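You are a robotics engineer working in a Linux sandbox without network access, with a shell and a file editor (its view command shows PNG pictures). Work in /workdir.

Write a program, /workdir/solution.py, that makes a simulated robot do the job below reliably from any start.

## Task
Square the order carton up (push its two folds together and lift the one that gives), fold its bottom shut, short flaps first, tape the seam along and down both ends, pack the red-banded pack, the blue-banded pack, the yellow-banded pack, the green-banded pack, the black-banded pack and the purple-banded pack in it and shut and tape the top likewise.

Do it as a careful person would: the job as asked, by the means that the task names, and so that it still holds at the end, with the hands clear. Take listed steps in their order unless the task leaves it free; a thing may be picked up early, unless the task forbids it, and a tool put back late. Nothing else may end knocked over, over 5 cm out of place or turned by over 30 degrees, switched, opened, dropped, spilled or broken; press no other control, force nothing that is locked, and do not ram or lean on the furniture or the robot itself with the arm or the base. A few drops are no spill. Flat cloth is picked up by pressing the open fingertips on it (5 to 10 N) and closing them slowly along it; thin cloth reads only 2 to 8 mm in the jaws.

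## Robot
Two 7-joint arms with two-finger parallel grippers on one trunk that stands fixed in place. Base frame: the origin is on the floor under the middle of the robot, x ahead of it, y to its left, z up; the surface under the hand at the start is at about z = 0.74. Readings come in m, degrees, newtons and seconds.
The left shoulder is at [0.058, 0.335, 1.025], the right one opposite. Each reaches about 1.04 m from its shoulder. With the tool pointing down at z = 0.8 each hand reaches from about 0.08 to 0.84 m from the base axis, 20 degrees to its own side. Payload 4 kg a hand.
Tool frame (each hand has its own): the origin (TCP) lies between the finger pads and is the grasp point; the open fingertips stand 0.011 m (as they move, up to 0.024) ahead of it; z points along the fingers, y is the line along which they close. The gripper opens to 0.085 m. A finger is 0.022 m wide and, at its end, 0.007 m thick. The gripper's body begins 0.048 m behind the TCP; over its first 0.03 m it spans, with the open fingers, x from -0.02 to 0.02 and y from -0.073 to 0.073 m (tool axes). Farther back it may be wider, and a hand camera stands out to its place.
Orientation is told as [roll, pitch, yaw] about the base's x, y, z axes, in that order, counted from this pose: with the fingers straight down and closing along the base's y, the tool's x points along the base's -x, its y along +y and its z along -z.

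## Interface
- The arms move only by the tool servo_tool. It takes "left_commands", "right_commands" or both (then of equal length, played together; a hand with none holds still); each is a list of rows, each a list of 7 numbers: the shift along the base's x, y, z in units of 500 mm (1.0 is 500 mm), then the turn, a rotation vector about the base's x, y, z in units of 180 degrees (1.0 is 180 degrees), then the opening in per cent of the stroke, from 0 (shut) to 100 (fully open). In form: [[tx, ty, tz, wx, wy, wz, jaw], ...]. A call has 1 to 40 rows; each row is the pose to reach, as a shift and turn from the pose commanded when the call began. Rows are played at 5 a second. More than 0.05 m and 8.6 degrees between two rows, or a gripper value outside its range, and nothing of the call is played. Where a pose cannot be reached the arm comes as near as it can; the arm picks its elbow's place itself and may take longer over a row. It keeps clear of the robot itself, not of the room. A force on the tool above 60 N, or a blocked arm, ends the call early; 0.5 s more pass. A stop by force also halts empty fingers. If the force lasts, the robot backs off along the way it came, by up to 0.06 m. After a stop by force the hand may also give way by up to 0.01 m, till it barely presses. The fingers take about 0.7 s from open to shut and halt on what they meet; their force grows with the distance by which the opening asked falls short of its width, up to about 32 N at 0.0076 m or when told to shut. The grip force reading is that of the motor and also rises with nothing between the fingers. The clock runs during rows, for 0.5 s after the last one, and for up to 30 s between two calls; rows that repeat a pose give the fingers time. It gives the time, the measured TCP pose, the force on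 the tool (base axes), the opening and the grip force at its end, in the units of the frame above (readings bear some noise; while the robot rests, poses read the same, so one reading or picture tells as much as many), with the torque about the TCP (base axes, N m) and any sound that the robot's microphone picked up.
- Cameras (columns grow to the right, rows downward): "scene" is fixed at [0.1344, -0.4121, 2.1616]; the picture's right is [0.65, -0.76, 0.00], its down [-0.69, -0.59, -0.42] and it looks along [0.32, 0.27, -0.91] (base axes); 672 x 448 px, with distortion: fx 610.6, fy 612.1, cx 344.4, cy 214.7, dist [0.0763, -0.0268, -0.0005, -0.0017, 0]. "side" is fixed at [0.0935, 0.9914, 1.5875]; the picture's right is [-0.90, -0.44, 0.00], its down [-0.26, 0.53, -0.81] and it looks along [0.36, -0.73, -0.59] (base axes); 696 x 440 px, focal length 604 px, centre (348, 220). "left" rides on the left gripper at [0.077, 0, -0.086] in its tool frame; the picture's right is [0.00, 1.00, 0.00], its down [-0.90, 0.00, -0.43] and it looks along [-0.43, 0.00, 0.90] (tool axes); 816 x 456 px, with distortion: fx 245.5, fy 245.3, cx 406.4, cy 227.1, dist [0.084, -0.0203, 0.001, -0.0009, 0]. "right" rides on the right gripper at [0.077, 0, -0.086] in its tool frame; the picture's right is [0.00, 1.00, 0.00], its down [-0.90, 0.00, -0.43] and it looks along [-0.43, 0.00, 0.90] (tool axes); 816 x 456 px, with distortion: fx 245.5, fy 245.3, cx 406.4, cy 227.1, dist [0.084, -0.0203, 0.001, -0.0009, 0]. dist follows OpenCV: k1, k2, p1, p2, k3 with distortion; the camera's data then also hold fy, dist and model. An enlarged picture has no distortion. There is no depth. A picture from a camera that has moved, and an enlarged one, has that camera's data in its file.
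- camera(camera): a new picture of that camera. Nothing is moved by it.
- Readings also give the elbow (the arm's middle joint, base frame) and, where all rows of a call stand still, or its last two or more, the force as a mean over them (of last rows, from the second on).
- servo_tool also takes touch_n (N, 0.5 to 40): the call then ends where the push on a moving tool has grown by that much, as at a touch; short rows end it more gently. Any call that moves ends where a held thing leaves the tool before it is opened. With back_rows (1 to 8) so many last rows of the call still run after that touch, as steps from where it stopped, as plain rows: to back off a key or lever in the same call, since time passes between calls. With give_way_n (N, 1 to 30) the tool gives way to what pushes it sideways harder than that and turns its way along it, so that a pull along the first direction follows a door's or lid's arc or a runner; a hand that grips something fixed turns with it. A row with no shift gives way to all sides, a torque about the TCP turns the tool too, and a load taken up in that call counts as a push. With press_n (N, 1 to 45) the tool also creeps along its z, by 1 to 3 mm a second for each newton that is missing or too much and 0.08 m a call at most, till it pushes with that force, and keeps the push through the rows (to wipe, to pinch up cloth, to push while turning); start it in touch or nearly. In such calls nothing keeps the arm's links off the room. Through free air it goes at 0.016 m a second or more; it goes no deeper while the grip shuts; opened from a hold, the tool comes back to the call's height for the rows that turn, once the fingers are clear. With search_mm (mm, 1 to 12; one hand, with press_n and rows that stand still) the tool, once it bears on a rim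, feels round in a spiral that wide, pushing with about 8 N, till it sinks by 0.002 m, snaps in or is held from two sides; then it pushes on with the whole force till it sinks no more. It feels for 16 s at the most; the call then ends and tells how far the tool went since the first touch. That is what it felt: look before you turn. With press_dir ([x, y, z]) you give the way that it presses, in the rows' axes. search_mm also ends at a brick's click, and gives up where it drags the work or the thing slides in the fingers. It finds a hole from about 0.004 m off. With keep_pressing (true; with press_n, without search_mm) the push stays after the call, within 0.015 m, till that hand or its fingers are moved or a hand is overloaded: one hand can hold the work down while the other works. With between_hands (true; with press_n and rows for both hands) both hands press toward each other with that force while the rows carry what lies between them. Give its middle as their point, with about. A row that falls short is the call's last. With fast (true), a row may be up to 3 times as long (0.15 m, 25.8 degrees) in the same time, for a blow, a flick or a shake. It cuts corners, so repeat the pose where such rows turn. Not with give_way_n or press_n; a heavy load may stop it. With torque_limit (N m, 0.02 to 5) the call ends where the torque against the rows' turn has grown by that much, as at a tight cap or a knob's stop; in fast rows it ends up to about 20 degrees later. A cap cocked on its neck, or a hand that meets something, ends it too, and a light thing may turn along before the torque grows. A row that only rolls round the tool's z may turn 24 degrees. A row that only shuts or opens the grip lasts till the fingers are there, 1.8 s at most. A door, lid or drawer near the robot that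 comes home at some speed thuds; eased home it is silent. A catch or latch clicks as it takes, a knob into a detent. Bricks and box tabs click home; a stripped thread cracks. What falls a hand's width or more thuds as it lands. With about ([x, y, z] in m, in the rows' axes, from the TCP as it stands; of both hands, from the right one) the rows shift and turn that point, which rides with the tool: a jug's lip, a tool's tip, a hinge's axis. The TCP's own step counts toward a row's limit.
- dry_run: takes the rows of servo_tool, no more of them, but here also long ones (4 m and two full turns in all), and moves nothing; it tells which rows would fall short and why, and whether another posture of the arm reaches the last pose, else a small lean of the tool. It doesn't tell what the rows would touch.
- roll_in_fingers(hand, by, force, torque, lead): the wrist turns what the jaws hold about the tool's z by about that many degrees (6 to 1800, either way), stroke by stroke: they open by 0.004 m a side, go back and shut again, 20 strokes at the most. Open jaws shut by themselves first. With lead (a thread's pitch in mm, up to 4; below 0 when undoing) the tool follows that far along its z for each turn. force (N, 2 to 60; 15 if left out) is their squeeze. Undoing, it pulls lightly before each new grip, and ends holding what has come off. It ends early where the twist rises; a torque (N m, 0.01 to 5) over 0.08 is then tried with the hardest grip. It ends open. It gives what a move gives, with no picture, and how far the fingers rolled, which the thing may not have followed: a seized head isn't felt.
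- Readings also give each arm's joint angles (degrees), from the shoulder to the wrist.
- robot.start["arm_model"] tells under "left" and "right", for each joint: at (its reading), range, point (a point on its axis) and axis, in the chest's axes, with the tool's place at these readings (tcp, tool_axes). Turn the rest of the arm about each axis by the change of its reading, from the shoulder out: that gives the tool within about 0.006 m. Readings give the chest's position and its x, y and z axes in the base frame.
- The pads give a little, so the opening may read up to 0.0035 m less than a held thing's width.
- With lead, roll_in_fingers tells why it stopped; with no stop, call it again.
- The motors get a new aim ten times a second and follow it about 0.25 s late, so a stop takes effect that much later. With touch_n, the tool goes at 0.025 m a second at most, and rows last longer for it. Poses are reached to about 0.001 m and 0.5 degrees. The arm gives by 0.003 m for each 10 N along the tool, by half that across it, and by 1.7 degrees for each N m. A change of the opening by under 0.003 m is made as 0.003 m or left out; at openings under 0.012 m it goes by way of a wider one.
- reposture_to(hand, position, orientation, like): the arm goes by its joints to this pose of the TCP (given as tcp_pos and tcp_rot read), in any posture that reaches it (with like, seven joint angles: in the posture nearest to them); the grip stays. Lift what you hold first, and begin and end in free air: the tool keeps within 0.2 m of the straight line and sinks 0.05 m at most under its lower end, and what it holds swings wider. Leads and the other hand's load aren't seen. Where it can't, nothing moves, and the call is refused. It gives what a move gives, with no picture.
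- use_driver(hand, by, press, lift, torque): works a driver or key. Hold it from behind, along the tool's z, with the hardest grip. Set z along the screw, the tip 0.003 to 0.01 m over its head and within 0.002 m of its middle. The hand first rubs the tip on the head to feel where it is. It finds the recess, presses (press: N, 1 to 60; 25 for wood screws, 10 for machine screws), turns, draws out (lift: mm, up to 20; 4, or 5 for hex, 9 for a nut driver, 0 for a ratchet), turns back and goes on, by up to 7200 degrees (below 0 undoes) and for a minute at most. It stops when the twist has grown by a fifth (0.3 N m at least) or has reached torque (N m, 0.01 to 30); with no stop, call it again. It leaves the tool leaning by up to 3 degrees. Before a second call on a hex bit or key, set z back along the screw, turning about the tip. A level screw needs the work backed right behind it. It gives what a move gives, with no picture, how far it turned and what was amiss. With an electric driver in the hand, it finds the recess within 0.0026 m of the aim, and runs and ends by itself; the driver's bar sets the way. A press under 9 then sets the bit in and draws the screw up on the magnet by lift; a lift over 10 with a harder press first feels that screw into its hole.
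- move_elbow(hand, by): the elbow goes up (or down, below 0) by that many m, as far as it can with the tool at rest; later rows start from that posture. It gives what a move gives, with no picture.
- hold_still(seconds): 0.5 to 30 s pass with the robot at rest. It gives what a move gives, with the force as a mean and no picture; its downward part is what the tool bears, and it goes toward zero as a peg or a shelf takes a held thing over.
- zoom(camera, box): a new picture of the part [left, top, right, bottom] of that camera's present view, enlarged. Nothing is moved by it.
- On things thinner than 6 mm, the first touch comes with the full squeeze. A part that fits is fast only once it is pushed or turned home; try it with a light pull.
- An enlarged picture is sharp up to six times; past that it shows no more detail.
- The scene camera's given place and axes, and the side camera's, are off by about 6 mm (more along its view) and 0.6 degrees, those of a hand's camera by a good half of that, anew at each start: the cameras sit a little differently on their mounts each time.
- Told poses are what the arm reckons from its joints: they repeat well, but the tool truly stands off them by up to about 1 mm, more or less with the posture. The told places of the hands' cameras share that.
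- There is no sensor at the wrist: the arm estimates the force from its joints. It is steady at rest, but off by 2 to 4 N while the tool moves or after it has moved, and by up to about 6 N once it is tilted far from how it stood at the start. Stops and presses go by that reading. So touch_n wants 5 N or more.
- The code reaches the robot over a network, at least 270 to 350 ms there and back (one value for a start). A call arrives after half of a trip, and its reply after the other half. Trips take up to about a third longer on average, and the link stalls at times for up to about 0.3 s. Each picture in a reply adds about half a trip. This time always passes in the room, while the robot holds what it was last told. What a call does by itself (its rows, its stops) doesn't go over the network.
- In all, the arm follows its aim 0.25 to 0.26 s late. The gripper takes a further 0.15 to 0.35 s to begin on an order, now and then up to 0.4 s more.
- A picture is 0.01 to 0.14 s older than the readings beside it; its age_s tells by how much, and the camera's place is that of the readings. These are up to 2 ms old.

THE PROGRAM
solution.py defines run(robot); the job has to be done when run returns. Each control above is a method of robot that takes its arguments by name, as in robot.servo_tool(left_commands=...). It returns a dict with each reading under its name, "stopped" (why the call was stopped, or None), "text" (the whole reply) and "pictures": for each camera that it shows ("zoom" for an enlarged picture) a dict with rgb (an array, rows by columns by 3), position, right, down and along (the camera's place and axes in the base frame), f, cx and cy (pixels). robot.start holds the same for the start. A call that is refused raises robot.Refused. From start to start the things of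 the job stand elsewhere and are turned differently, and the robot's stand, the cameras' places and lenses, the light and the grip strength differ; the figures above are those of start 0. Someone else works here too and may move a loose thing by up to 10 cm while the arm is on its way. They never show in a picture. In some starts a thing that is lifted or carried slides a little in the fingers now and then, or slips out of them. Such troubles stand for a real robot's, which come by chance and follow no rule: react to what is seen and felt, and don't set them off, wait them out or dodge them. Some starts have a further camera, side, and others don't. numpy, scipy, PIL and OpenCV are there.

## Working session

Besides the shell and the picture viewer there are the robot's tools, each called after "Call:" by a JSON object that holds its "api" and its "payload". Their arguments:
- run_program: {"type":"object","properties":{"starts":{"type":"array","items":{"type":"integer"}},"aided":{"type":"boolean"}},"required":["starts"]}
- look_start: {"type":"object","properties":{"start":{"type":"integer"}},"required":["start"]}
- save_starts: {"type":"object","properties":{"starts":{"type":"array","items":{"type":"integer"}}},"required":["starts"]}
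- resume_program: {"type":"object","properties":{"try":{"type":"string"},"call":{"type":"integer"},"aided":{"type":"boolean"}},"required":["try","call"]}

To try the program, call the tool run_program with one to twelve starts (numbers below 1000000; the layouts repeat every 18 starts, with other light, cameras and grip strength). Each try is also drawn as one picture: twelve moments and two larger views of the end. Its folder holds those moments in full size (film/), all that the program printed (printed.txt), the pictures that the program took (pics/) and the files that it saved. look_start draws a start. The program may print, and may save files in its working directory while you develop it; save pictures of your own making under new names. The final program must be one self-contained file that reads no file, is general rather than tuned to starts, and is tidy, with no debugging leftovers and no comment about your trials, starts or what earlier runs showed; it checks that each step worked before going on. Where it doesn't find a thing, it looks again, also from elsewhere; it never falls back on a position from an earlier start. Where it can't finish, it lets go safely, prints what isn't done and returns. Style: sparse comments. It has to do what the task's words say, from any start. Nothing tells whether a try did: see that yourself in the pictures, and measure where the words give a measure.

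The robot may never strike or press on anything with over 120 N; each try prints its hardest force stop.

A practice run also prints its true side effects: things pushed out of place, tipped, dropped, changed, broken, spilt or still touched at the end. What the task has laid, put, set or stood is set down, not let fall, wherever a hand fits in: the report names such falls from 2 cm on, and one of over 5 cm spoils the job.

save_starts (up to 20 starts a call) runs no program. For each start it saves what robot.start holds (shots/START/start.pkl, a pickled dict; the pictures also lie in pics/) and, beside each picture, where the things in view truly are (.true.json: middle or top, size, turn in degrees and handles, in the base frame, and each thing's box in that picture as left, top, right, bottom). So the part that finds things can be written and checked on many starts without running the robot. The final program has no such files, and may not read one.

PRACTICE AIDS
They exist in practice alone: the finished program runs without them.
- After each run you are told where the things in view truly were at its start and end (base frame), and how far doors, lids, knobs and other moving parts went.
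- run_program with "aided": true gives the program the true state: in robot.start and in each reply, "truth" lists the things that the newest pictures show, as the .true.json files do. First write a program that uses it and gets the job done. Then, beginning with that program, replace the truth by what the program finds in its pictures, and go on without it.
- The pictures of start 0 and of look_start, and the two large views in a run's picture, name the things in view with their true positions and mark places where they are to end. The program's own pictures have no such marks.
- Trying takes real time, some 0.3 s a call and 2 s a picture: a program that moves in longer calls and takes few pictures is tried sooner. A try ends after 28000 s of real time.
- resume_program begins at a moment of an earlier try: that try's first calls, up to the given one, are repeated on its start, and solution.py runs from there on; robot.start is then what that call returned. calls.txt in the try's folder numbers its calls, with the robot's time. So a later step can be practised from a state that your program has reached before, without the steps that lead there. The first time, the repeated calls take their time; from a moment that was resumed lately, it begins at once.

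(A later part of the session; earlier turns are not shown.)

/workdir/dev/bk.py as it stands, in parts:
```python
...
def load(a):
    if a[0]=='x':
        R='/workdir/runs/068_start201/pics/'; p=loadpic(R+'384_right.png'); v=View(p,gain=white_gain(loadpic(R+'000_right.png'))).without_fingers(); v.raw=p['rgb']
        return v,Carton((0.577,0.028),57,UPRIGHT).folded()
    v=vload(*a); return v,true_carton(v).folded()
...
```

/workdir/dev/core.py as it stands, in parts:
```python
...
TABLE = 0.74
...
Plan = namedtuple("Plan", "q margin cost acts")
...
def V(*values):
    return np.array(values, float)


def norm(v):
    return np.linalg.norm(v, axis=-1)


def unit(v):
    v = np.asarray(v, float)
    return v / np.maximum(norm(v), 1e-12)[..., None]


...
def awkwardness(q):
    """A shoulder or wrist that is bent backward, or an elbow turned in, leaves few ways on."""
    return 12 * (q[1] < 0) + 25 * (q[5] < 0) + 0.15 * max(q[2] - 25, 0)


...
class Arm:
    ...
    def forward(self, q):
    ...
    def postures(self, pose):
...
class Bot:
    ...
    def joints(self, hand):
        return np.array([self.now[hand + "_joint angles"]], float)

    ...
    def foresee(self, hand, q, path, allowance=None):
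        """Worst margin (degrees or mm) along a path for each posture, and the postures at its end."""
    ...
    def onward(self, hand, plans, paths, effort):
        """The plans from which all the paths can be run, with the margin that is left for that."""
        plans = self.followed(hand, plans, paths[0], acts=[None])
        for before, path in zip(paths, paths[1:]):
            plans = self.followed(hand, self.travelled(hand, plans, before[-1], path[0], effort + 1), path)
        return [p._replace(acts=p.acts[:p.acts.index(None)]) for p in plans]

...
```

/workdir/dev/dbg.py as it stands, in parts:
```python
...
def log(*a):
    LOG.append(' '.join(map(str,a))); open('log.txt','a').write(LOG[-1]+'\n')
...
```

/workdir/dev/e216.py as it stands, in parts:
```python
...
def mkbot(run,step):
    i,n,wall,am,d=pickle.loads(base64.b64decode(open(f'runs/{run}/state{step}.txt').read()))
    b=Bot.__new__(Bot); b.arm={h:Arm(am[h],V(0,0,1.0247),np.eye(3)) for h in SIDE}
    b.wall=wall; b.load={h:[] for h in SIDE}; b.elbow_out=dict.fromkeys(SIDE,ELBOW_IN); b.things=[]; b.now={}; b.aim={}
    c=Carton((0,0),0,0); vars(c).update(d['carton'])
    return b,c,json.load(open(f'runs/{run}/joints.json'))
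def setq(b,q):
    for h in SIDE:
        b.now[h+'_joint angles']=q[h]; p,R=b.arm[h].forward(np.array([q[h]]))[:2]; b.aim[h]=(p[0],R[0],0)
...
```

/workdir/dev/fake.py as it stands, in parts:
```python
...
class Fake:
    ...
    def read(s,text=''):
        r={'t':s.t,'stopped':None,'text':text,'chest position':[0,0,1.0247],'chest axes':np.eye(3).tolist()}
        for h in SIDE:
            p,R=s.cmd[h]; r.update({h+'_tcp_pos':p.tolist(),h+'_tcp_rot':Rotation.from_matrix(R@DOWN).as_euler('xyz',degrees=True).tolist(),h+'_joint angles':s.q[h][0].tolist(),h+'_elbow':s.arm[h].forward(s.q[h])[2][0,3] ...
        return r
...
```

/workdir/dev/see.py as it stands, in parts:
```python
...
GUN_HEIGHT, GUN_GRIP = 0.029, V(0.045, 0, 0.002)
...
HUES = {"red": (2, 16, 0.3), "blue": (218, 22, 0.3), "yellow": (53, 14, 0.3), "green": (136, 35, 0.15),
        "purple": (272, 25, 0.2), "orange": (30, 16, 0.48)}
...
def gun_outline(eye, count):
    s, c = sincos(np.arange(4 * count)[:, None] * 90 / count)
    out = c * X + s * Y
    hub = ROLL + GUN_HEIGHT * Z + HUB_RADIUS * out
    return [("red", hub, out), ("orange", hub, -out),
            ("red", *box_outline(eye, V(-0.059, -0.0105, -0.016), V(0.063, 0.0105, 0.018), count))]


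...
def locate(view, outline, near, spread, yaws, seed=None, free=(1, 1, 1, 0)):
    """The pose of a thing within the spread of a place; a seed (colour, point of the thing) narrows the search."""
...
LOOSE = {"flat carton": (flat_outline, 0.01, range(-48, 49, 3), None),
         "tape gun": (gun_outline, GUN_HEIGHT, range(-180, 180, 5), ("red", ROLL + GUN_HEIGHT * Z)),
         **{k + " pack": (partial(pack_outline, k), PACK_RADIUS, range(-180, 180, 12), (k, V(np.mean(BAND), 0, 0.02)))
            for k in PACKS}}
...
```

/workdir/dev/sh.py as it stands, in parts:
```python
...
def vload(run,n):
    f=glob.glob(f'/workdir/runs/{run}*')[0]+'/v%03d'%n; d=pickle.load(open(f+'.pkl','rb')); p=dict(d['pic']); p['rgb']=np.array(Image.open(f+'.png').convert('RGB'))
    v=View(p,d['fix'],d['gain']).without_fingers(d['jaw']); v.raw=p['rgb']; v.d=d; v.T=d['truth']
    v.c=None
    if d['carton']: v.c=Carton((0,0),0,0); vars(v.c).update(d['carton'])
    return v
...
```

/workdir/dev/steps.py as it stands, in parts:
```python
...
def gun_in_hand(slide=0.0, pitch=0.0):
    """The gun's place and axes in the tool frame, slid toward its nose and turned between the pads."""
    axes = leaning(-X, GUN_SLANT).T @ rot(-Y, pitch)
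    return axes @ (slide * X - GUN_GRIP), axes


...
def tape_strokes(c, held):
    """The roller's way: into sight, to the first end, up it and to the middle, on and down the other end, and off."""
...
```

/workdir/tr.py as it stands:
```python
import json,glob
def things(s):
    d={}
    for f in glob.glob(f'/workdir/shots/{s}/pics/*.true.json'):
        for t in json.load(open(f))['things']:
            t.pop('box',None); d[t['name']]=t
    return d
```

```bash
cd /workdir && sed -n '108,139p' dev/core.py; cat > dev/e216b.py <<'EOF'
__name__='x'
exec(open('/workdir/dev/e216.py').read())
b,c,J=mkbot('076_start216',17); setq(b,J[348]); A=b.arm['right']
def aside(q):
    s,e,w=A.forward(q)[2][:,1::2].transpose(1,0,2); return (((e-s)*unit(np.cross(w-s,Z))).sum(1)*1000).round()
for pitch in (0,-7,7):
    sight,onto,first,second,off=tape_strokes(c,gun_in_hand(0.008,pitch))
    q=A.postures(sight[0]); m1,q1=b.foresee('right',q,sight+onto+first); m2,q2=b.foresee('right',q1,first[-1:]+second+off)
    print(pitch)
    for i in range(len(q)):
        pl=b.onward('right',[Plan(q[i],99,0,[])],[sight+onto+first,first[-1:]+second+off],1)
        if m1[i]>-20: print(q[i].round(),aside(q)[i],m1[i].round(),aside(q1)[i],m2[i].round(),max([p.margin for p in pl],default=0).__round__(), awkwardness(q[i]).round())
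EOF
python3 dev/e216b.py; for r in runs/076_*; do python3 - $r <<'EOF'
import sys,re,json
r=sys.argv[1]; J=json.load(open(r+'/joints.json')); L=open(r+'/log.txt').read().split('\n')
print(r[-3:],end=' ')
for i,l in enumerate(L):
    m=re.match(r'mid .* #(\d+)',l)
    if m: print([round(x) for x in J[int(m[1])-1]['right']], [x.split()[2] for x in L[i+1:i+3] if 'elbow' in x],end=' | ')
print()
EOF
done
```

```text
def filled(path):
    poses = [path[0]]
    for a, b in zip(path, path[1:]):
        poses += between(a, b, steps_between(a, b, 0.025, 5))
    return poses


def free_ways(a, b, side):
    """Ways from a to b: straight or bowed, rolling the hand one way round or the other."""
    axis = np.cross(a[1][:, 2], b[1][:, 2])
    tilt = np.degrees(np.arctan2(norm(axis), a[1][:, 2] @ b[1][:, 2]))
    roll = np.degrees(rotvec((rot(axis, tilt) @ a[1]).T @ b[1])[2])
    bows = 0 * Z, V(-0.02, 0, 0.1), V(-0.1, 0, 0.04), V(-0.02, 0.1 * side, 0.05)
    return [[(a[0] + f * (b[0] - a[0]) + 2 * np.sqrt(f - f * f) * bow, rot(axis, f * tilt) @ a[1] @ rot(Z, f * r), b[2])
             for f in np.arange(1, 9) / 8]
            for bow in bows for r in (roll, roll - np.copysign(360, roll))]


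def awkwardness(q):
    """A shoulder or wrist that is bent backward, or an elbow turned in, leaves few ways on."""
    return 12 * (q[1] < 0) + 25 * (q[5] < 0) + 0.15 * max(q[2] - 25, 0)


def merit(plan):
    return min(plan.margin, 20) - plan.cost - awkwardness(plan.q)


def thinned(plans):
    """The best plan for each posture."""
    return list({tuple(np.round(p.q / 15)): p for p in sorted(plans, key=merit)}.values())


0
[-14.  56. -98.  63.  61.  65.   0.] 187.0 31.0 221.0 30.0 30 0.0
[-15.  51. -89.  63.  51.  60.   4.] 179.0 34.0 180.0 24.0 30 0.0
[-14.  47. -80.  63.  40.  56.  10.] 165.0 28.0 140.0 16.0 28 0.0
[-13.  42. -70.  63.  28.  52.  16.] 146.0 23.0 107.0 12.0 23 0.0
[-10.  38. -58.  63.  15.  50.  23.] 122.0 20.0 81.0 10.0 20 0.0
[ -6.  34. -46.  64.   2.  49.  31.] 95.0 19.0 59.0 -98.0 19 0.0
[  0.  31. -32.  64. -11.  50.  39.] 65.0 18.0 39.0 -92.0 18 0.0
[  8.  29. -16.  64. -24.  52.  46.] 33.0 18.0 19.0 -93.0 18 0.0
[ 18.  28.   2.  65. -36.  55.  53.] -0.0 17.0 -2.0 -91.0 0 0.0
[ 27.  28.  19.  65. -47.  59.  58.] -34.0 17.0 -27.0 -92.0 0 0.0
[ 36.  30.  35.  66. -56.  64.  63.] -66.0 18.0 -55.0 -91.0 0 2.0
[ 43.  33.  50.  66. -65.  69.  66.] -96.0 22.0 -91.0 -88.0 0 4.0
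[ 48.  36.  62.  66. -74.  75.  68.] -124.0 27.0 -139.0 -86.0 0 6.0
[ 51.  40.  73.  66. -82.  81.  69.] -148.0 30.0 -192.0 -90.0 0 7.0
[ 53.  45.  83.  66. -89.  87.  70.] -167.0 19.0 -236.0 -106.0 0 9.0
[ 53.  49.  92.  66. -97.  93.  69.] -182.0 10.0 -262.0 -94.0 0 10.0
[  53.   54.  101.   66. -105.   99.   68.] -191.0 3.0 -272.0 -80.0 0 11.0
-7
[ -7.  55. -95.  53.  60.  75.   4.] 159.0 33.0 216.0 28.0 28 0.0
[ -8.  51. -86.  53.  50.  71.   7.] 152.0 33.0 183.0 28.0 28 0.0
[ -7.  47. -76.  53.  40.  68.  11.] 140.0 33.0 148.0 22.0 28 0.0
[ -6.  43. -66.  53.  30.  65.  16.] 124.0 28.0 114.0 18.0 28 0.0
[ -3.  40. -54.  53.  18.  63.  21.] 104.0 24.0 85.0 15.0 24 0.0
[  1.  37. -42.  53.   7.  62.  27.] 81.0 22.0 59.0 13.0 22 0.0
[  6.  34. -28.  53.  -5.  62.  33.] 55.0 20.0 35.0 -4.0 20 0.0
[ 13.  32. -14.  54. -16.  63.  38.] 28.0 19.0 12.0 -64.0 0 0.0
[ 20.  31.   2.  54. -27.  64.  44.] -1.0 19.0 -11.0 -102.0 0 0.0
[ 27.  32.  17.  55. -37.  67.  49.] -29.0 19.0 -35.0 -91.0 0 0.0
[ 34.  33.  32.  55. -47.  71.  53.] -56.0 21.0 -63.0 -87.0 0 1.0
[ 40.  35.  46.  55. -56.  75.  56.] -82.0 24.0 -96.0 -87.0 0 3.0
[ 44.  38.  58.  56. -65.  79.  59.] -106.0 29.0 -137.0 -98.0 0 5.0
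[ 47.  41.  69.  56. -74.  84.  60.] -126.0 31.0 -182.0 -104.0 0 7.0
[ 49.  45.  80.  56. -82.  89.  61.] -143.0 21.0 -222.0 -100.0 0 8.0
[ 50.  49.  89.  56. -90.  95.  62.] -155.0 12.0 -248.0 -93.0 0 10.0
[ 50.  53.  98.  56. -98. 100.  61.] -163.0 4.0 -258.0 -74.0 0 11.0
7
[-20.  58. -99.  72.  63.  54.  -3.] 209.0 26.0 219.0 31.0 26 0.0
[-20.  53. -91.  72.  53.  48.   2.] 200.0 19.0 157.0 15.0 19 0.0
[-20.  48. -82.  72.  40.  44.   9.] 184.0 11.0 114.0 -202.0 11 0.0
[-19.  43. -72.  72.  26.  40.  17.] 163.0 8.0 95.0 -108.0 8 0.0
[-16.  38. -61.  72.  11.  38.  27.] 137.0 7.0 83.0 -108.0 7 0.0
[-12.  33. -49.  72.  -5.  38.  38.] 106.0 7.0 73.0 -107.0 7 0.0
[ -5.  30. -34.  73. -21.  39.  49.] 73.0 7.0 62.0 -77.0 7 0.0
[  5.  27. -17.  73. -36.  43.  58.] 37.0 9.0 48.0 -56.0 7 0.0
[ 16.  26.   1.  74. -48.  47.  65.] -0.0 12.0 22.0 -18.0 7 0.0
[ 28.  26.  20.  74. -59.  53.  70.] -38.0 17.0 -13.0 -109.0 0 0.0
[ 38.  28.  38.  75. -68.  59.  74.] -74.0 18.0 -49.0 -108.0 0 2.0
[ 45.  31.  53.  75. -76.  65.  77.] -107.0 21.0 -92.0 -109.0 0 4.0
[ 50.  36.  65.  75. -83.  72.  78.] -138.0 28.0 -146.0 -109.0 0 6.0
[ 53.  40.  76.  75. -90.  79.  78.] -165.0 29.0 -204.0 -108.0 0 8.0
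[ 55.  45.  86.  75. -97.  86.  77.] -187.0 17.0 -248.0 -96.0 0 9.0
[  55.   50.   94.   75. -104.   92.   76.] -203.0 8.0 -274.0 -91.0 0 10.0
[  54.   55.  103.   75. -112.   99.   73.] -213.0 2.0 -283.0 -92.0 0 12.0
214 [16, 15, -28, 86, 21, 34, 3] ['-0.019'] | [8, 18, -32, 100, 10, 17, 21] ['-0.015', '-0.032'] | 
215 [31, 13, -8, 86, 7, 33, 14] [] | [-16, 33, -74, 100, 69, 32, -26] [] | 
216 [13, 17, -34, 83, 24, 40, 1] ['-0.021'] | [29, 17, -7, 93, -2, 27, 30] [] | 
217 [22, 15, -29, 85, 27, 37, -6] ['-0.02'] | [10, 19, -34, 99, 7, 18, 26] ['-0.027'] | 
219 [12, 16, -32, 87, 23, 32, 2] ['-0.021'] | [-2, 22, -46, 99, 35, 18, 0] ['-0.015', '-0.042'] | 
220 [22, 14, -18, 87, 12, 32, 11] ['-0.016'] | [12, 18, -26, 98, 2, 18, 30] ['-0.015', '-0.048'] | 
221 [15, 17, -31, 80, 21, 42, 4] ['-0.02'] | [12, 19, -38, 78, 28, 46, -1] ['-0.012'] | [11, 19, -39, 80, 27, 44, 0] ['-0.012'] | [18, 17, -28, 80, 20, 42, 4] ['-0.02'] | [15, 18, -32, 80, 21, 43, 4] ['-0.021'] | [12, 18, -37, 80, 25, 43, 2] ['-0.022'] | 
223 [8, 21, -41, 80, 29, 40, 0] ['-0.013'] | [15, 20, -21, 95, -2, 21, 34] ['-0.015', '-0.044'] | 
224 [9, 17, -39, 84, 28, 38, -1] ['-0.023'] | [4, 22, -41, 92, 26, 29, 7] ['-0.015', '-0.038'] | 
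225 [-2, 20, -54, 86, 37, 37, -7] ['-0.015'] | [7, 19, -34, 99, 17, 17, 14] ['-0.015', '-0.033'] | 
228 [19, 14, -24, 86, 17, 34, 6] ['-0.018'] | [7, 20, -34, 97, 15, 21, 17] ['-0.015', '-0.032'] | 
230 [28, 15, -23, 84, 26, 38, -7] ['-0.018'] | [11, 19, -34, 98, 9, 21, 24] ['-0.015', '-0.031'] | 
```

```bash
cd /workdir && sed -n '217,250p' runs/076_start216/log.txt | cut -c1-170; sed -n '19,109p' dev/job.py; sed -n '/^def locate_loose/,/^def /p' dev/steps.py dev/see.py; ./pv 076_start216 0.6 2 v370 v374 v378 v382 2>&1 | tail -3; ls runs/076_start216/v3[6-9]*.png
```

```text
   see #370 l:gun [ 0.505 -0.392] 0/0.0 (0) err [-260.   136.3] -98.0
   see #370 l:gun [ 0.505 -0.392] 0/0.0 (0) err [-260.   136.3] -98.0
   see #370 l:gun [ 0.505 -0.392] 0/0.0 (0) err [-260.   136.3] -98.0
  swing right [ -97   21 -101  105   22   70   -9] off 0
   see #373 l:gun [ 0.45 -0.42] 0/0.0 (0) err [-315.  108.] -98.0
   see #373 l:gun [ 0.45 -0.42] 0/0.0 (0) err [-315.  108.] -98.0
   see #373 l:gun [ 0.45 -0.42] 0/0.0 (0) err [-315.  108.] -98.0
  elbow right -0.015 [ -94   25 -103  105   27   72  -15]
  elbow right -0.044 [ -86   36 -110  105   39   80  -29]
   see #377 l:gun [ 0.45 -0.2 ] 0/0.0 (0) err [-315.  328.] -98.0
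   see #377 l:gun [ 0.45 -0.2 ] 0/0.0 (0) err [-315.  328.] -98.0
   see #377 l:gun [ 0.45 -0.2 ] 0/0.0 (0) err [-315.  328.] -98.0
   see #379 l:gun [ 0.766 -0.528] 99/0.0 (49) err [ 1.3 -0.3] 0.7
   see #381 l:gun [ 0.766 -0.526] 99/0.0 (77) err [0.9 2.4] 0.5
   see #383 l:gun [ 0.766 -0.529] 98/0.0 (27) err [ 1.3 -1.4] 0.3
   see #383 l:gun [ 0.768 -0.515] 103/0.0 (20) err [ 2.6 13.1] 5.2
   see #383 l:gun [ 0.767 -0.533] -82/0.0 (18) err [ 1.7 -5. ] -179.9
   see #385 l:gun [ 0.766 -0.528] 99/0.0 (49) err [ 0.9 -0.1] 0.7
   see #387 l:gun [ 0.766 -0.526] 99/0.0 (76) err [1.3 1.8] 0.5
   see #389 l:gun [ 0.766 -0.53 ] 98/0.0 (27) err [ 1.1 -1.6] 0.2
   see #389 l:gun [ 0.768 -0.515] 103/0.0 (21) err [ 3.1 13.2] 5.3
   see #389 l:gun [ 0.767 -0.532] 98/0.0 (18) err [ 1.7 -4.1] 0.2
   see #391 l:gun [ 0.766 -0.528] 99/0.0 (50) err [ 1.2 -0. ] 0.7
   see #393 l:gun [ 0.766 -0.526] 98/0.0 (77) err [1.4 2.1] 0.5
TROUBLE the tape gun cannot be made out tape:1516 find_gun:1431 find:1281
at #394 | l [ 420  340 1060] F[ 0.9 -0.4 -0.4] w85 | r [ 660 -201 1062] F[ 1.2 -0.5 -1. ] w85
   see #402 locate [0.583 0.03 ] 57/1.8 (47) err [-1.  2.] 0.0
   see #402 locate [0.584 0.028] 58/0.0 (66) err [0.9 0.2] 0.5
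   see #404 l:gun [ 0.766 -0.529] 98/0.0 (26) err [ 1.5 -1.4] 0.3
   see #404 l:gun [ 0.76  -0.516] 99/0.0 (22) err [-5.4 11.8] 0.7
   see #404 l:gun [ 0.767 -0.533] -82/0.0 (18) err [ 2.  -5.3] -179.8
   see #406 l:gun [ 0.766 -0.528] 99/0.0 (50) err [ 1.4 -0. ] 0.9
   see #408 l:gun [ 0.766 -0.526] 98/0.0 (77) err [0.8 2.1] 0.3
   see #410 l:gun [ 0.766 -0.529] 98/0.0 (27) err [ 1.2 -1.4] 0.3
    def view(self, hand):
        view = View(self.bot.robot.camera(camera=hand)["pictures"][hand], self.fix[hand], self.gain[hand])
        return view if self.bot.load[hand] else view.without_fingers(self.bot.width(hand) / 0.00085)

    def look(self, hand, target, distance=0.26, cameras=(X,)):
        back = unit((self.bot.arm[hand].points[1] - target) * V(1, 1, 0))
        options = [[viewpoint(target + far * unit(Z + slope * back), target, camera)]
                   for far in (distance, distance + 0.2) for slope in (0, 0.25, 0.5, 0.9) for camera in cameras]
        self.bot.reach(hand, self.bot.easiest(hand, options))
        return self.view(hand)

    def expect(self, carton):
        self.carton, self.bot.things = carton, [thing for thing in (self.leaflet, carton) if thing]
        return carton

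    def survey(self):
        """Finds the table's edges, how the hands' cameras sit, and the things on the table."""
        bot = self.bot
        views = [(h, self.view(h)) for h in SIDE]
        bot.wall = table_side(views[1][1]) + 0.035
        for h, side in SIDE.items():
            for eye, target, camera in ((V(0.52, 0.38, 1.14), V(0.6, 0.2, TABLE), Y), (V(0.62, 0.28, 1.18), V(0.7, 0.3, TABLE), X),
                                        (V(0.52, 0.14, 1.1), V(0.56, 0.18, TABLE), X - 0.5 * Y)):
                bot.reach(h, viewpoint(*(V(1, side, 1) * v for v in (eye, target, camera))))
                views.append((h, self.view(h)))
            bot.park(h)
        self.fix = mount_errors(views)
        front, side = table_front([v for _, v in views]), table_side(views[1][1])
        bot.wall, table = side + 0.028, V(front + 0.22, side + 0.62, TABLE)
        for name in LOOSE:
            spread = 0.16 if name == "flat carton" else (0.35, 0.65)
            self.seen[name] = agreed([locate_loose(name, v, table, spread) for _, v in views])
        self.gun_home = self.seen["tape gun"]
        self.leaflet = Leaflet(*best_of(locate(v, leaflet_outline, table + 0.22 * X, (0.1, 0.2), range(-24, 25, 4))
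                                        for _, v in views))
        self.expect(None)
        x = np.clip(0.585, front + 0.12, self.leaflet.place[0] - 0.19)
        self.spot = V(x, np.interp(x, (0.54, 0.585), (0.08, 0.03)), TABLE)

    def hand_for(self, place):
        """The hand on that side; the other one makes way."""
        hand = "left" if place[1] > self.spot[1] else "right"
        self.bot.park(OTHER[hand])
        return hand

    def search(self, name):
        """Looks all over the table for a thing."""
        fits = [self.seen[name]._replace(score=0)]
        targets = [V(x, y, TABLE) for x in (0.45, 0.72) for y in (-0.42, -0.2, 0.25, 0.48)]
        for target in sorted(targets, key=lambda p: norm(p - fits[0].place)):
            with suppress(*self.faults):
                fits.append(locate_loose(name, self.look(self.hand_for(target), target, 0.42), target, 0.3))
            if fits[-1].score > 0.55:
                break
        self.seen[name] = best_of(fits)

    def find(self, name):
        """A close look at a thing where it was last seen, and else wherever it lies."""
        for _ in range(3):
            last = self.seen[name]
            axis = rot(Z, last.yaw) @ X
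            target = last.place + (0.07 * axis if name == "tape gun" else 0)
            view = self.look(self.hand_for(last.place), target, 0.4 if name == "flat carton" else 0.25, (axis, X))
            fit = locate_loose(name, view, last.place, 0.2)
            if fit.score < 0.45:
                self.search(name)
                require(self.seen[name].score > 0.35, "the %s is not in sight" % name)
                continue
            self.seen[name] = fit
            if norm(fit.place - last.place) < 0.05:
                return fit
        raise Trouble("the %s cannot be made out" % name)

    def confirm(self, name, hand):
        last = self.seen[name]
        fit = locate(self.view(hand), LOOSE[name][0], last.place, 0.01, [last.yaw])
        require(fit.score > 0.28 and same_pose(fit, last), "the %s has moved" % name)

    def find_carton(self, hand="right", shapes=()):
        """Looks at the carton, which has its known shape or one of these."""
        target = self.carton.top + (self.carton.reach * Z if self.carton.reach else 0.02 * X)
        for h, distance in ((hand, 0.26), (hand, 0.33), (OTHER[hand], 0.3)):
            self.bot.park(OTHER[h])
            self.carton_view = self.look(h, target, distance)
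            fit, c = max(((c.locate(self.carton_view), c) for c in shapes or [self.carton]), key=lambda pair: pair[0].score)
            if h != hand:
                self.bot.park(h)
            if fit.score > (0.44 if c.reach else 0.53):
                return self.expect(c.moved(fit.place, fit.yaw))
        raise Trouble("the carton does not stand as it should")

def locate_loose(name, view, near, spread):
    """A fallen gun's skew tells how far it has rolled over."""
    outline, height, yaws, seed = LOOSE[name]
    near = V(*near[:2], TABLE + height)
    fits = [locate(view, outline, near, spread, yaws, seed)]
    if name == "tape gun" and fits[0].score < 0.45:
        fits += [locate(view, partial(fallen_gun_outline, roll), near, spread, yaws, ("red", 0 * X))._replace(skew=roll)
                 for roll in (90, 180)]
    return best_of(fits)


def table_side(view):
    f=(glob.glob(f'/workdir/runs/{run}/pics/{n}*.png')+glob.glob(f'/workdir/runs/{run}/{n}*.png'))[0]
      ~~~~~~~~~~~~~~~~~~~~~~~~~~~~~~~~~~~~~~~~~~~~~~~~~~~~~~~~~~~~~~~~~~~~~~~~~~~~~~~~~~~~~~~~~~~~^^^
IndexError: list index out of range
runs/076_start216/v368.png
runs/076_start216/v370.png
runs/076_start216/v373.png
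runs/076_start216/v377.png
runs/076_start216/v379.png
runs/076_start216/v381.png
runs/076_start216/v383.png
runs/076_start216/v385.png
runs/076_start216/v387.png
runs/076_start216/v389.png
runs/076_start216/v391.png
runs/076_start216/v393.png
```

```bash
cd /workdir && ./pv 076_start216 0.7 2 v379 v381 v383 t394 2>&1 | tail -3
```

```text
(no output)
```

View /workdir/pics/m.png

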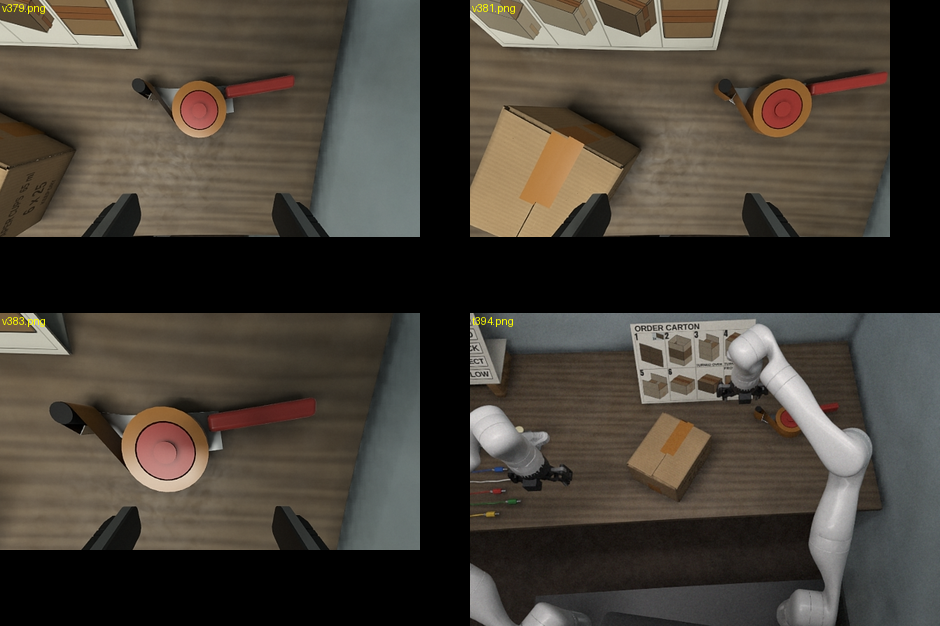

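```bash
cd /workdir; sed -n '1,235p' dev/see.py
```

```text
# Carton: half spans to the walls' mid-planes, wall height, flap length, half the board.
HALF_LONG, HALF_WIDE, WALL, FLAP, SKIN = 0.1118, 0.0916, 0.136, 0.092, 0.0018
SHORT_DROP, SPRUNG = 0.004, 0.07
BOTTOM_UP, UPRIGHT = TABLE + 0.227, TABLE + 0.138
HALF_TUBE, HALF_FLAT, HALF_TALL = WALL / 2 + FLAP, 0.2, 0.1144

# Pack, along its axis from its middle toward the film's tail.
PACKS = ("red", "blue", "yellow", "green", "black", "purple")
PACK_RADIUS, PACK_HALF, BAND = 0.0255, 0.0845, (-0.0485, -0.016)

# Tape gun, in its own axes from the handle's middle: x toward the nose, z up as it lies.
ROLL, ROLLER = V(0.132, 0.026, 0), V(0.2355, -0.0325, 0)
ROLL_RADIUS, HUB_RADIUS, ROLLER_RADIUS = 0.055, 0.037, 0.012
GUN_HEIGHT, GUN_GRIP = 0.029, V(0.045, 0, 0.002)

EYE = V(0.077, 0, -0.086)
FINGER_OUTLINE = V((0.31, 0.1), (0.53, 0.1), (0.85, 0.42), (1.2, 0.44), (1.7, 1), (0, 1), (0, 0.66), (0.47, 0.66), (0.31, 0.32))
# Hue, its tolerance and the least saturation.
HUES = {"red": (2, 16, 0.3), "blue": (218, 22, 0.3), "yellow": (53, 14, 0.3), "green": (136, 35, 0.15),
        "purple": (272, 25, 0.2), "orange": (30, 16, 0.48)}
CONTRAST = {"tone": 2, "pale": 3, "tan": 3, "board": 2}

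Fit = namedtuple("Fit", "place yaw skew score")


def ramp(values, zero, one):
    return np.clip((values - zero) / (one - zero), 0, 1)


class View:
    """A picture with its camera, which fix shifts and turns a little in its own axes."""

    def __init__(self, picture, fix=np.zeros(6), gain=1 / 255):
        self.K = V((picture["f"], 0, picture["cx"]), (0, picture.get("fy", picture["f"]), picture["cy"]), (0, 0, 1))
        self.dist = V(*picture.get("dist", [0] * 5))
        self.told = V(*picture["position"]), V(*(picture[k] for k in ("right", "down", "along"))).T
        self.correct(fix)
        self.rgb = cv2.GaussianBlur((picture["rgb"] * gain).astype(np.float32), (0, 0), 0.7)
        self.hidden = np.zeros(self.rgb.shape[:2], np.uint8)
        self.maps = {}

    def correct(self, fix):
        place, axes = self.told
        self.place, self.axes = place + axes @ fix[:3], axes @ Rotation.from_rotvec(fix[3:]).as_matrix()

    def within(self, origin, axes):
        """The same view, reckoned in another frame."""
        view = copy(self)
        view.place, view.axes = (self.place - origin) @ axes, axes.T @ self.axes
        return view

    def without_fingers(self, jaw=100):
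        for side in (1, -1):
            for shut in np.linspace(0, 1 - jaw / 100, 4):
                outline = (FINGER_OUTLINE - shut * V(0.4, 0.05)) * (side, 1)
                cv2.fillPoly(self.hidden, [np.int32(outline * self.K[0, 0] + self.K[:2, 2])], 1)
        return self

    def project(self, points):
        d = (points - self.place) @ self.axes
        x, y = np.moveaxis(np.clip(d[..., :2] / np.maximum(d[..., 2:], 1e-6), -1.8, 1.8), -1, 0)
        k1, k2, p1, p2, k3 = self.dist
        r2 = np.minimum(x * x + y * y, 3.6)
        gain = 1 + r2 * (k1 + r2 * (k2 + r2 * k3)) + 2 * p1 * y + 2 * p2 * x
        return np.stack([x * gain + p2 * r2, y * gain + p1 * r2], -1) * self.K.diagonal()[:2] + self.K[:2, 2]

    def rays(self, pixels):
        """Directions in the camera's axes."""
        flat = cv2.undistortPointsIter(np.array(pixels, float).reshape(-1, 1, 2), self.K, self.dist, None, None,
                                       (cv2.TERM_CRITERIA_COUNT, 30, 0))[:, 0]
        return unit(np.c_[flat, np.ones(len(flat))])

    def layer(self, name):
        hue, saturation, value = cv2.split(cv2.cvtColor(self.rgb, cv2.COLOR_RGB2HSV))
        if name in HUES:
            middle, tolerance, least = HUES[name]
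            return (ramp(abs(wrap(hue - middle)), tolerance, tolerance - 8) * ramp(saturation, least, least + 0.2)
                    * ramp(value, 0.08, 0.16))
        if name == "white":
            return ramp(saturation, 0.22, 0.12) * ramp(value, 0.26, 0.4)
        if name == "black":
            return ramp(saturation, 0.26, 0.16) * ramp(value, 0.38, 0.28)
        red, green, blue = cv2.split(np.log(self.rgb + 0.03))
        if name == "flutes":
            return 0.015 + cv2.GaussianBlur(np.sqrt(abs(cv2.cornerMinEigenVal(green, 3))), (0, 0), 1)
        return {"warmth": red - blue, "pale": blue, "tan": 2 * red - blue, "rgb": self.rgb.copy(),
                "tone": np.dstack([green, 2 * (red - blue)]), "tint": np.dstack([green, 6 * (green - blue)])}[name]

    def learn(self, name, points):
        """Adds a layer that tells how like the picture is to what it mostly shows at these points."""
        usual = np.nanmedian(self.sample("tint", points), (0, 1))
        self.maps[name] = ramp(norm(self.maps["tint"] - usual), 0.75, 0.25)

    def sample(self, name, points):
        """A layer's values at a grid of points; nan where the picture does not show them."""
        if name not in self.maps:
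            self.maps[name] = self.layer(name)
            self.maps[name][self.hidden > 0] = np.nan
        pixels = np.nan_to_num(self.project(points), nan=-9).astype(np.float32)
        return cv2.remap(self.maps[name], pixels, None, cv2.INTER_LINEAR, borderValue=[np.nan] * 3)


def grid(middle, u, v, half, step):
    a, b = (np.arange(-round(h / step), round(h / step) + 1) * step for h in half)
    return middle + a[:, None, None] * u + b[:, None] * v


def box_outline(eye, low, high, count):
    """Points on the outline of a box that is seen from above, and their outward normals."""
    points, normals = [], []
    for axis in (0, 1):
        for sign, corner in ((-1, low), (1, high)):
            p = np.tile(np.linspace(low, high, count + 2)[1:-1], (len(eye), 1, 1))
            p[..., axis] = corner[axis]
            p[..., 2] = np.where(sign * (eye[:, axis] - corner[axis]) > 0, low[2], high[2])[:, None]
            points.append(p)
            normals += [sign * np.eye(3)[axis]] * count
    return np.concatenate(points, 1), np.array(normals)


def top_outline(half_wide, strip, eye, count):
    """The carton's closed top, with tape along that share of it. The far end of the bare tube is out of sight."""
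    steps, half = np.linspace(-0.92, 0.92, 2 * count)[:, None], V(half_wide, HALF_LONG - SKIN, 0)
    edges = [((out + steps * np.cross(out, Z)) * half, 2 * out) for out in (Y, -Y, -X, X)]
    edges += [(0.024 * out + (strip * (steps + 1) - 1) * half * Y, -4 * out) for out in (X, -X)]
    edges += [(half * Y + 0.016 * steps * X, 2 * Y)] * (strip < 1)
    return [("board", *edge) for edge in edges[:None if strip else 3]]


def flat_outline(eye, count):
    out, steps = np.repeat(V(X, -X, Y, -Y), 2 * count, 0), np.tile(np.linspace(-0.9, 0.9, 2 * count), 4)[:, None]
    return [(layer, (out + steps * np.cross(out, Z)) * V(HALF_TUBE, HALF_FLAT, 0), out) for layer in ("tone", "tan")]


def flaps_outline(creased, eye, count):
    """So many flaps are creased, in the order of folding; the cut edges of the upright ones show the board's flutes."""
    steps = np.linspace(-0.85, 0.85, 2 * count)[:, None]
    end, length = steps * HALF_WIDE * X - SHORT_DROP * Z, HALF_LONG
    if creased == 4:
        end, length = np.sign(steps) * (HALF_WIDE - 0.07 * abs(steps)) * X + 0.06 * abs(steps) * Z, 0.106
    hinges = [(end + length * out, out) for out in (Y, -Y)]
    hinges += [(steps * HALF_LONG * Y + HALF_WIDE * out, out) for out in (-X, X)]
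    return [(layer, hinge + (SKIN * out if i < creased else FLAP * Z), out) for i, (hinge, out) in enumerate(hinges)
            for layer in (["flutes"] if i >= creased else ["tone", "board"][:creased // 2])]


def lid_outline(eye, count):
    steps = np.linspace(-0.9, 0.9, 2 * count)[:, None]
    return ([("tone", 0.091 * side + steps * HALF_LONG * Y, X) for side in (X, -X)]
            + [("tone", np.vstack([end * Y + steps * 0.045 * X for end in (-0.107, 0.1125)]), Y)])


def roller_outline(eye, count):
    """The tape on the gun's roller: x from the grip toward the nose, y along the roller, z the way that it rolls."""
    steps, axle = np.linspace(-1, 1, count)[:, None], (ROLLER - GUN_GRIP) * X
    out = unit(np.cross(Y, eye - axle))[:, None]
    web = axle + ROLLER_RADIUS * Z - 0.011 * (1 + steps) * V(1, 0, 0.146)
    return ([("orange", np.vstack([web + 0.024 * Y, web - 0.024 * Y]), np.repeat([Y, -Y], count, 0)),
             ("orange", axle + ROLLER_RADIUS * out + 0.02 * steps * Y, out)])


def gun_outline(eye, count):
    s, c = sincos(np.arange(4 * count)[:, None] * 90 / count)
    out = c * X + s * Y
    hub = ROLL + GUN_HEIGHT * Z + HUB_RADIUS * out
    return [("red", hub, out), ("orange", hub, -out),
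            ("red", *box_outline(eye, V(-0.059, -0.0105, -0.016), V(0.063, 0.0105, 0.018), count))]


def fallen_gun_outline(roll, eye, count):
    """The gun on its edge or on its back."""
    s, c = sincos(np.linspace(-70, 20 if roll == 90 else 70, 2 * count)[:, None])
    if roll == 90:
        out = np.repeat([Y, -Y], 2 * count, 0)
        return [("orange", np.tile(V(0.128, 0, 0.029) + ROLL_RADIUS * (s * X + c * Z), (2, 1)) + 0.024 * out, out),
                ("red", *box_outline(eye, V(-0.052, -0.017, -0.024), V(0.06, 0.017, -0.003), count))]
    out = s * X - c * Y
    return [("orange", ROLL * V(1, -1, 1) + 0.014 * Z + ROLL_RADIUS * out, out),
            ("red", *box_outline(eye, V(-0.056, -0.0105, -0.025), V(0.055, 0.0105, 0.009), count))]


def band_outline(colour, eye, count):
    up, (s, c) = unit(eye * V(0, 1, 1))[:, None], sincos(np.linspace(-45, 45, count)[:, None])
    arc = PACK_RADIUS * (c * up + s * np.cross(up, X))
    edges = [(colour, arc + BAND[0] * X, -X), (colour, arc + BAND[1] * X, X)]
    return edges + ([("pale", points, -out) for _, points, out in edges] if colour == "black" else edges)


def pack_outline(colour, eye, count):
    side, steps = unit(np.cross(eye, X))[:, None], np.linspace(-1, 1, count)[:, None]
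    ribs = np.where(steps < 0, -0.056 + 0.024 * steps, -0.01 + 0.028 * steps), PACK_RADIUS
    cup = 0.045 + 0.015 * steps, 0.0205 - 0.002 * steps
    return band_outline(colour, eye, count) + [("pale", x * X + radius * out, out)
                                               for x, radius in (ribs, cup) for out in (side, -side)]


def leaflet_outline(eye, count):
    steps = np.linspace(-1, 1, 3 * count)[:, None]
    slope = (1.1 + steps) * V(0.03, 0, 0.06)
    return [("white", 0.19 * steps * Y, -X), ("white", slope + 0.208 * Y, Y), ("white", slope - 0.208 * Y, -Y)]


def agreement(view, outline, poses, z, gap):
    """How sharply the picture changes across each part of the outline, 0 to 1, for poses (x, y, yaw, skew)."""
    (s, c), (s2, c2) = sincos(poses[:, 2:3] + poses[:, 3:]), sincos(poses[:, 2:3])
    axes = np.stack([c * X + s * Y, c2 * Y - s2 * X, 0 * c + Z], 1)
    places = np.c_[poses[:, :2], np.full(len(poses), z)][:, None]
    scores = []
    for layer, points, normals in outline(((view.place - places) * axes).sum(2), 4 if gap > 0.006 else 16):
        def across(offset):
            return view.sample(layer, places + (points + offset * normals) @ axes)

        if layer == "flutes":
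            line = np.max([across(f * gap) * (1 - 0.6 * abs(f)) for f in (-0.8, -0.4, 0, 0.4, 0.8)], 0)
            change = 1 - np.minimum(across(-0.015), across(0.015)) / line
        else:
            change = across(-gap) - across(gap)
            if layer in CONTRAST:
                change = np.tanh(CONTRAST[layer] * (norm(change) if layer == "tone" else change))
        expected = np.isfinite(points[..., 0]).sum(-1)
        scores.append(np.nansum(change, 1) / np.maximum(np.isfinite(change).sum(1), 0.5 * expected + 0.5))
    return np.array(scores)


def locate(view, outline, near, spread, yaws, seed=None, free=(1, 1, 1, 0)):
    """The pose of a thing within the spread of a place; a seed (colour, point of the thing) narrows the search."""
    places = grid(near, X, Y, np.broadcast_to(spread, 2), 0.01)
    anchor = 0 * X
    if seed:
        anchor = seed[1]
        places = places[view.sample(seed[0], places + anchor * Z) > 0.6]
    poses = np.vstack([np.c_[(p - rot(Z, yaw) @ anchor)[:, :2], np.tile((yaw, 0), (len(p), 1))]
                       for yaw in yaws for p in [places.reshape(-1, 3)]])
```

```bash
cd /workdir && sed -n '235,275p' dev/see.py; grep -n "^LOOSE" -A4 dev/see.py; for k in l:gun c:gun; do echo $k; grep -h "$k" runs/0{66,74,76}_*/log.txt | grep -v "err \[.\?.\?[0-9][0-9][0-9]\?\." | sed 's/.*(\([0-9]*\)).*/\1/' | sort -n | uniq -c | awk '{printf "%s:%s ",$2,$1}'; echo; done
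cat > dev/bg.py <<'EOF'
exec(open('/workdir/dev/sh.py').read())
import re
HUES["rose"]=(2,16,0.12); HUES["buff"]=(30,16,0.12)
def g2(eye,count):
    p=gun_outline(eye,count); return [("rose",)+p[0][1:],("buff",)+p[1][1:],("rose",)+p[2][1:]]
out=[]
for r in sorted(glob.glob('runs/076_*')):
    L=open(r+'/log.txt').read(); ns=sorted({int(n) for n in re.findall(r'see #(\d+) [lc]:gun',L)})[:14]
    row=[]
    for n in ns:
        v=vload(r[5:],n); g=v.T['red tape gun']; t=V(*g['handles'][0]); t[2]=TABLE+GUN_HEIGHT
        s=''
        for o,seed in ((gun_outline,'red'),(g2,'rose')):
            f=locate(v,o,V(0.55,-0.35,t[2]),0.3,LOOSE['tape gun'][2],(seed,LOOSE['tape gun'][3][1]))
            s+='%d/%d '%(100*f.score,1000*norm(f.place-t))
        row.append(s)
    print(r[-3:],'| '.join(row))
EOF
python3 dev/bg.py
```

```text
                       for yaw in yaws for p in [places.reshape(-1, 3)]])
    if not len(poses):
        return Fit(near, 0, 0, 0)
    scores = np.concatenate([agreement(view, outline, part, near[2], 0.01).mean(0)
                             for part in np.array_split(poses, len(poses) // 4000 + 1)])
    moves = np.unique((np.indices((3,) * 4).reshape(4, -1).T - 1) * V(1, 1, 500, 500) * free, axis=0)
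    fits = []
    for _ in range(3):
        pose = poses[scores.argmax()]
        scores[(norm(poses[:, :2] - pose[:2]) < 0.015) & (abs(wrap(poses[:, 2] - pose[2])) < 20)] = -1
        for gap in np.repeat((0.008, 0.005, 0.003, 0.002), 4):
            near_by = np.vstack([pose + gap * f * moves for f in (0.5, 0.12)])
            pose = near_by[agreement(view, outline, near_by, near[2], gap).mean(0).argmax()]
        parts = agreement(view, outline, pose[None], near[2], 0.004)
        fits.append(Fit(V(*pose[:2], near[2]), *pose[2:], (parts.mean() + parts.min()) / 2))
    return best_of(fits)


def best_of(fits):
    return max(fits, key=lambda fit: fit.score)


def same_pose(a, b, shift=0.015, turn=10):
    return norm((a.place - b.place)[:2]) < shift and abs(wrap(a.yaw - b.yaw)) < turn


def agreed(fits):
    """The fit that the others bear out best."""
    return max(fits, key=lambda a: a.score + sum(b.score ** 3 for b in fits if same_pose(a, b)))


# Things that lie on the table: outline, height of its origin, yaws to try and seed.
LOOSE = {"flat carton": (flat_outline, 0.01, range(-48, 49, 3), None),
         "tape gun": (gun_outline, GUN_HEIGHT, range(-180, 180, 5), ("red", ROLL + GUN_HEIGHT * Z)),
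         **{k + " pack": (partial(pack_outline, k), PACK_RADIUS, range(-180, 180, 12), (k, V(np.mean(BAND), 0, 0.02)))
            for k in PACKS}}


def locate_loose(name, view, near, spread):
    """A fallen gun's skew tells how far it has rolled over."""
    outline, height, yaws, seed = LOOSE[name]
267:LOOSE = {"flat carton": (flat_outline, 0.01, range(-48, 49, 3), None),
268-         "tape gun": (gun_outline, GUN_HEIGHT, range(-180, 180, 5), ("red", ROLL + GUN_HEIGHT * Z)),
269-         **{k + " pack": (partial(pack_outline, k), PACK_RADIUS, range(-180, 180, 12), (k, V(np.mean(BAND), 0, 0.02)))
270-            for k in PACKS}}
271-
l:gun
18:13 20:6 21:2 22:6 26:1 27:12 28:2 48:2 49:7 50:5 51:1 55:1 57:6 58:6 59:6 60:9 61:8 62:13 63:4 64:5 65:6 66:8 67:4 68:6 69:4 70:5 71:1 72:2 73:2 74:1 75:3 76:3 77:15 
c:gun
48:1 49:1 50:1 51:3 52:2 53:1 54:5 55:2 56:3 57:1 58:1 59:4 60:6 61:7 62:6 63:10 64:3 69:1 
214 70/4 81/4 | 57/4 70/4 | 66/4 81/3 | 63/11 68/11 | 68/4 81/3 | 63/11 68/10 | 72/3 81/3 
215 61/3 68/4 | 62/11 67/11 | 61/3 72/4 | 62/10 68/10 | 63/4 71/4 
216 60/2 69/2 | 61/9 65/8 | 59/2 72/2 | 61/9 66/8 | 0/279 0/279 | 0/279 0/279 | 0/279 0/279 | 49/1 82/1 | 77/2 81/2 | 28/1 61/2 | 49/0 82/0 | 76/2 82/2 | 27/2 59/2 | 50/1 82/1 
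217 61/3 68/3 | 56/2 66/3 | 62/3 69/3 | 63/10 68/9 | 62/3 68/3 | 62/8 67/8 | 61/3 68/3 | 57/3 66/3 | 61/3 68/3 
219 68/2 79/2 | 60/8 66/7 | 67/2 79/2 | 62/8 67/8 | 66/2 80/2 
220 62/4 76/4 | 59/8 65/8 | 64/4 79/4 | 60/9 64/9 | 62/5 77/5 
221 59/5 65/5 | 50/14 63/9 | 59/5 65/5 | 52/13 63/9 | 60/5 66/4 | 53/8 65/9 | 60/5 66/5 | 48/9 60/9 | 60/6 66/6 | 52/13 63/9 | 61/6 66/5 | 48/12 63/10 
223 59/3 66/3 | 61/10 68/10 | 57/3 66/3 | 62/10 67/9 | 58/3 66/3 
224 68/3 78/3 | 65/11 69/11 | 67/3 79/3 | 65/10 69/10 | 67/3 81/3 | 64/11 70/11 | 64/4 79/4 
225 69/4 80/4 | 63/10 68/10 | 66/4 78/3 | 63/10 68/9 | 65/4 81/3 
228 59/2 66/2 | 52/3 64/4 | 57/2 66/2 | 52/3 64/5 | 58/2 66/2 
230 61/3 72/3 | 56/3 74/3 | 66/3 78/3 | 62/9 67/9 | 63/3 77/3 | 61/10 67/10 | 65/3 78/2 | 60/2 74/2 | 62/3 75/3 
```

```bash
cd /workdir && cat > dev/bg2.py <<'EOF'
exec(open('/workdir/dev/sh.py').read())
import re
HUES["rose"]=(2,16,0.12); HUES["buff"]=(30,16,0.12)
def g2(eye,count):
    p=gun_outline(eye,count); return [("rose",)+p[0][1:],("buff",)+p[1][1:],("rose",)+p[2][1:]]
def both(v,near,spread):
    g=v.T['red tape gun']; t=V(*g['handles'][0]); t[2]=TABLE+GUN_HEIGHT; o_=[]
    for o,seed in ((gun_outline,'red'),(g2,'rose')):
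        f=locate(v,o,V(*near,t[2]),spread,LOOSE['tape gun'][2],(seed,LOOSE['tape gun'][3][1])); o_+=[int(100*f.score),int(1000*norm(f.place-t))]
    return o_,g['tilt']
for r in ('073_start206',):
    L=open('runs/'+r+'/log.txt').read()
    for n in sorted({int(n) for n in re.findall(r'see #(\d+) [lc]:gun',L)}): print(n,*both(vload(r,n),(0.55,-0.3),0.3))
for r in sorted(glob.glob('runs/076_*')):
    res=[both(vload(r[5:],int(f[-7:-4])),(0.55,0),(0.35,0.65))[0] for f in sorted(glob.glob(r+'/v*.png'))[1:8]]
    res=np.array(res); print(r[-3:],[ (int(res[res[:,k+1]<25,k].max()), int(res[res[:,k+1]>=25,k].max(initial=0))) for k in (0,2)])
EOF
python3 dev/bg2.py
```

```text
89 [19, 171, 17, 168] 90
91 [6, 95, 10, 100] 90
102 [57, 4, 69, 4] 0
115 [6, 37, 10, 120] 176
118 [9, 181, 12, 162] 176
120 [4, 130, 9, 124] 176
131 [4, 128, 10, 121] 176
146 [60, 3, 67, 3] 0
214 [(77, 6), (82, 9)]
215 [(75, 5), (77, 7)]
216 [(57, 60), (82, 63)]
217 [(80, 10), (94, 32)]
219 [(79, 7), (83, 24)]Traceback (most recent call last):
  File "/workdir/dev/bg2.py", line 15, in <module>
    res=[both(vload(r[5:],int(f[-7:-4])),(0.55,0),(0.35,0.65))[0] for f in sorted(glob.glob(r+'/v*.png'))[1:8]]
         ~~~~^^^^^^^^^^^^^^^^^^^^^^^^^^^^^^^^^^^^^^^^^^^^^^^^^
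  File "/workdir/dev/bg2.py", line 7, in both
    g=v.T['red tape gun']; t=V(*g['handles'][0]); t[2]=TABLE+GUN_HEIGHT; o_=[]
      ~~~^^^^^^^^^^^^^^^^
KeyError: 'red tape gun'
```

```bash
cd /workdir && grep -n -B22 -A6 -m1 TROUBLE runs/076_start221/log.txt | cut -c1-200; ls runs/076_start221/v1[0-4]*.png | xargs -n1 basename | tr '\n' ' '
```

```text
50-  elbow left -0.015 [-52  17 -66  94  16  79 -16]
51-  elbow left -0.077 [-57  39 -98  94  39  92 -43]
52-astride #99 | l [520  92 984] F[-0.8  1.  16.3] w79 | r [ 624 -241  921] F[-1.2 -0.1  1.3] w85
53-   see #100 hold_shut [0.587 0.037] 50/0.0 (75) err [-0.7  1.8] 0.8
54-  C  #100 [0.585, 0.037, 0.961] -41.0 90 bbf=90 btf=3 fbf=90 lbf=90 lw=88 rbf=90
55-  swing right [ -8  37 -31 114 117  29  60] off 1
56-   see #103 c:gun [ 0.606 -0.243] -1/0.0 (51) err [-14.4  -0.8] 0.7
57-   gun [ 27.   1. -27.] 93
58-   see #110 roller [0.019 0.   ] -4/0.0 (85)
59-stick #112 | l [520  91 984] F[-1.2  1.1 16.5] w80 | r [ 708  -70 1110] F[ 1.3 -3.4 -5.3] w22
60-top -0.8 #113 | l [520  91 984] F[-1.3  0.5 16.4] w79 | r [ 656  -24 1185] F[-3.3  1.1 -4.6] w22
61-  #114 servo heard: snap
62-mid 0.5 #114 | l [520  91 984] F[-1.2  0.6 16.5] w79 | r [ 569   48 1180] F[-2.8  0.3 -3.3] w22
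63-  elbow right -0.02 [ -1  25 -61  79  44  49 -11]
64-second #120 | l [590 140 989] F[-0.5  3.2 11.8] w0 | r [ 367  221 1091] F[-3.8  2.3 -2.4] w22
65-far #122 | l [590 140 989] F[ 0.5  2.3 11.8] w0 | r [ 381  208 1041] F[-5.9  2.  -2. ] w22
66-  #123 servo heard: snap
67-off #123 | l [590 140 989] F[ 0.2  2.5 11.9] w0 | r [ 581   39 1251] F[-3.7  0.4 -3.7] w22
68-  elbow right 0.023 [  3  23 -48  62  18  60   6]
69-    moved #127 red tape [0.717, -0.228, 0.787] -2.0 6
70-    moved #128 red tape [0.717, -0.228, 0.769] -2.0 0
71-  swing right [ -7  66 -53  17   3 108  23] off 3
72:TROUBLE the tape does not cover the seam and both ends tape:1528 require:36
73-at #136 | l [ 459  103 1096] F[ 0.6 -2.  -3. ] w85 | r [ 672 -144 1051] F[-2.6 -0.1 -1.1] w85
74-   see #144 locate [0.589 0.034] 50/-2.3 (53) err [ 0.2 -1.4] -0.3
75-   see #144 locate [0.587 0.035] 50/0.0 (54) err [-1.2 -0.8] -0.4
76-   see #151 l:gun [ 0.617 -0.243] -2/0.0 (59) err [-5.3 -0.6] 0.1
77-  elbow left -0.015 [-41  33 -92 104  50  44 -27]
78-  elbow left -0.033 [ -38   41 -100  104   62   54  -36]
v100.png v103.png v110.png v132.png v135.png v144.png v146.png v148.png 
```

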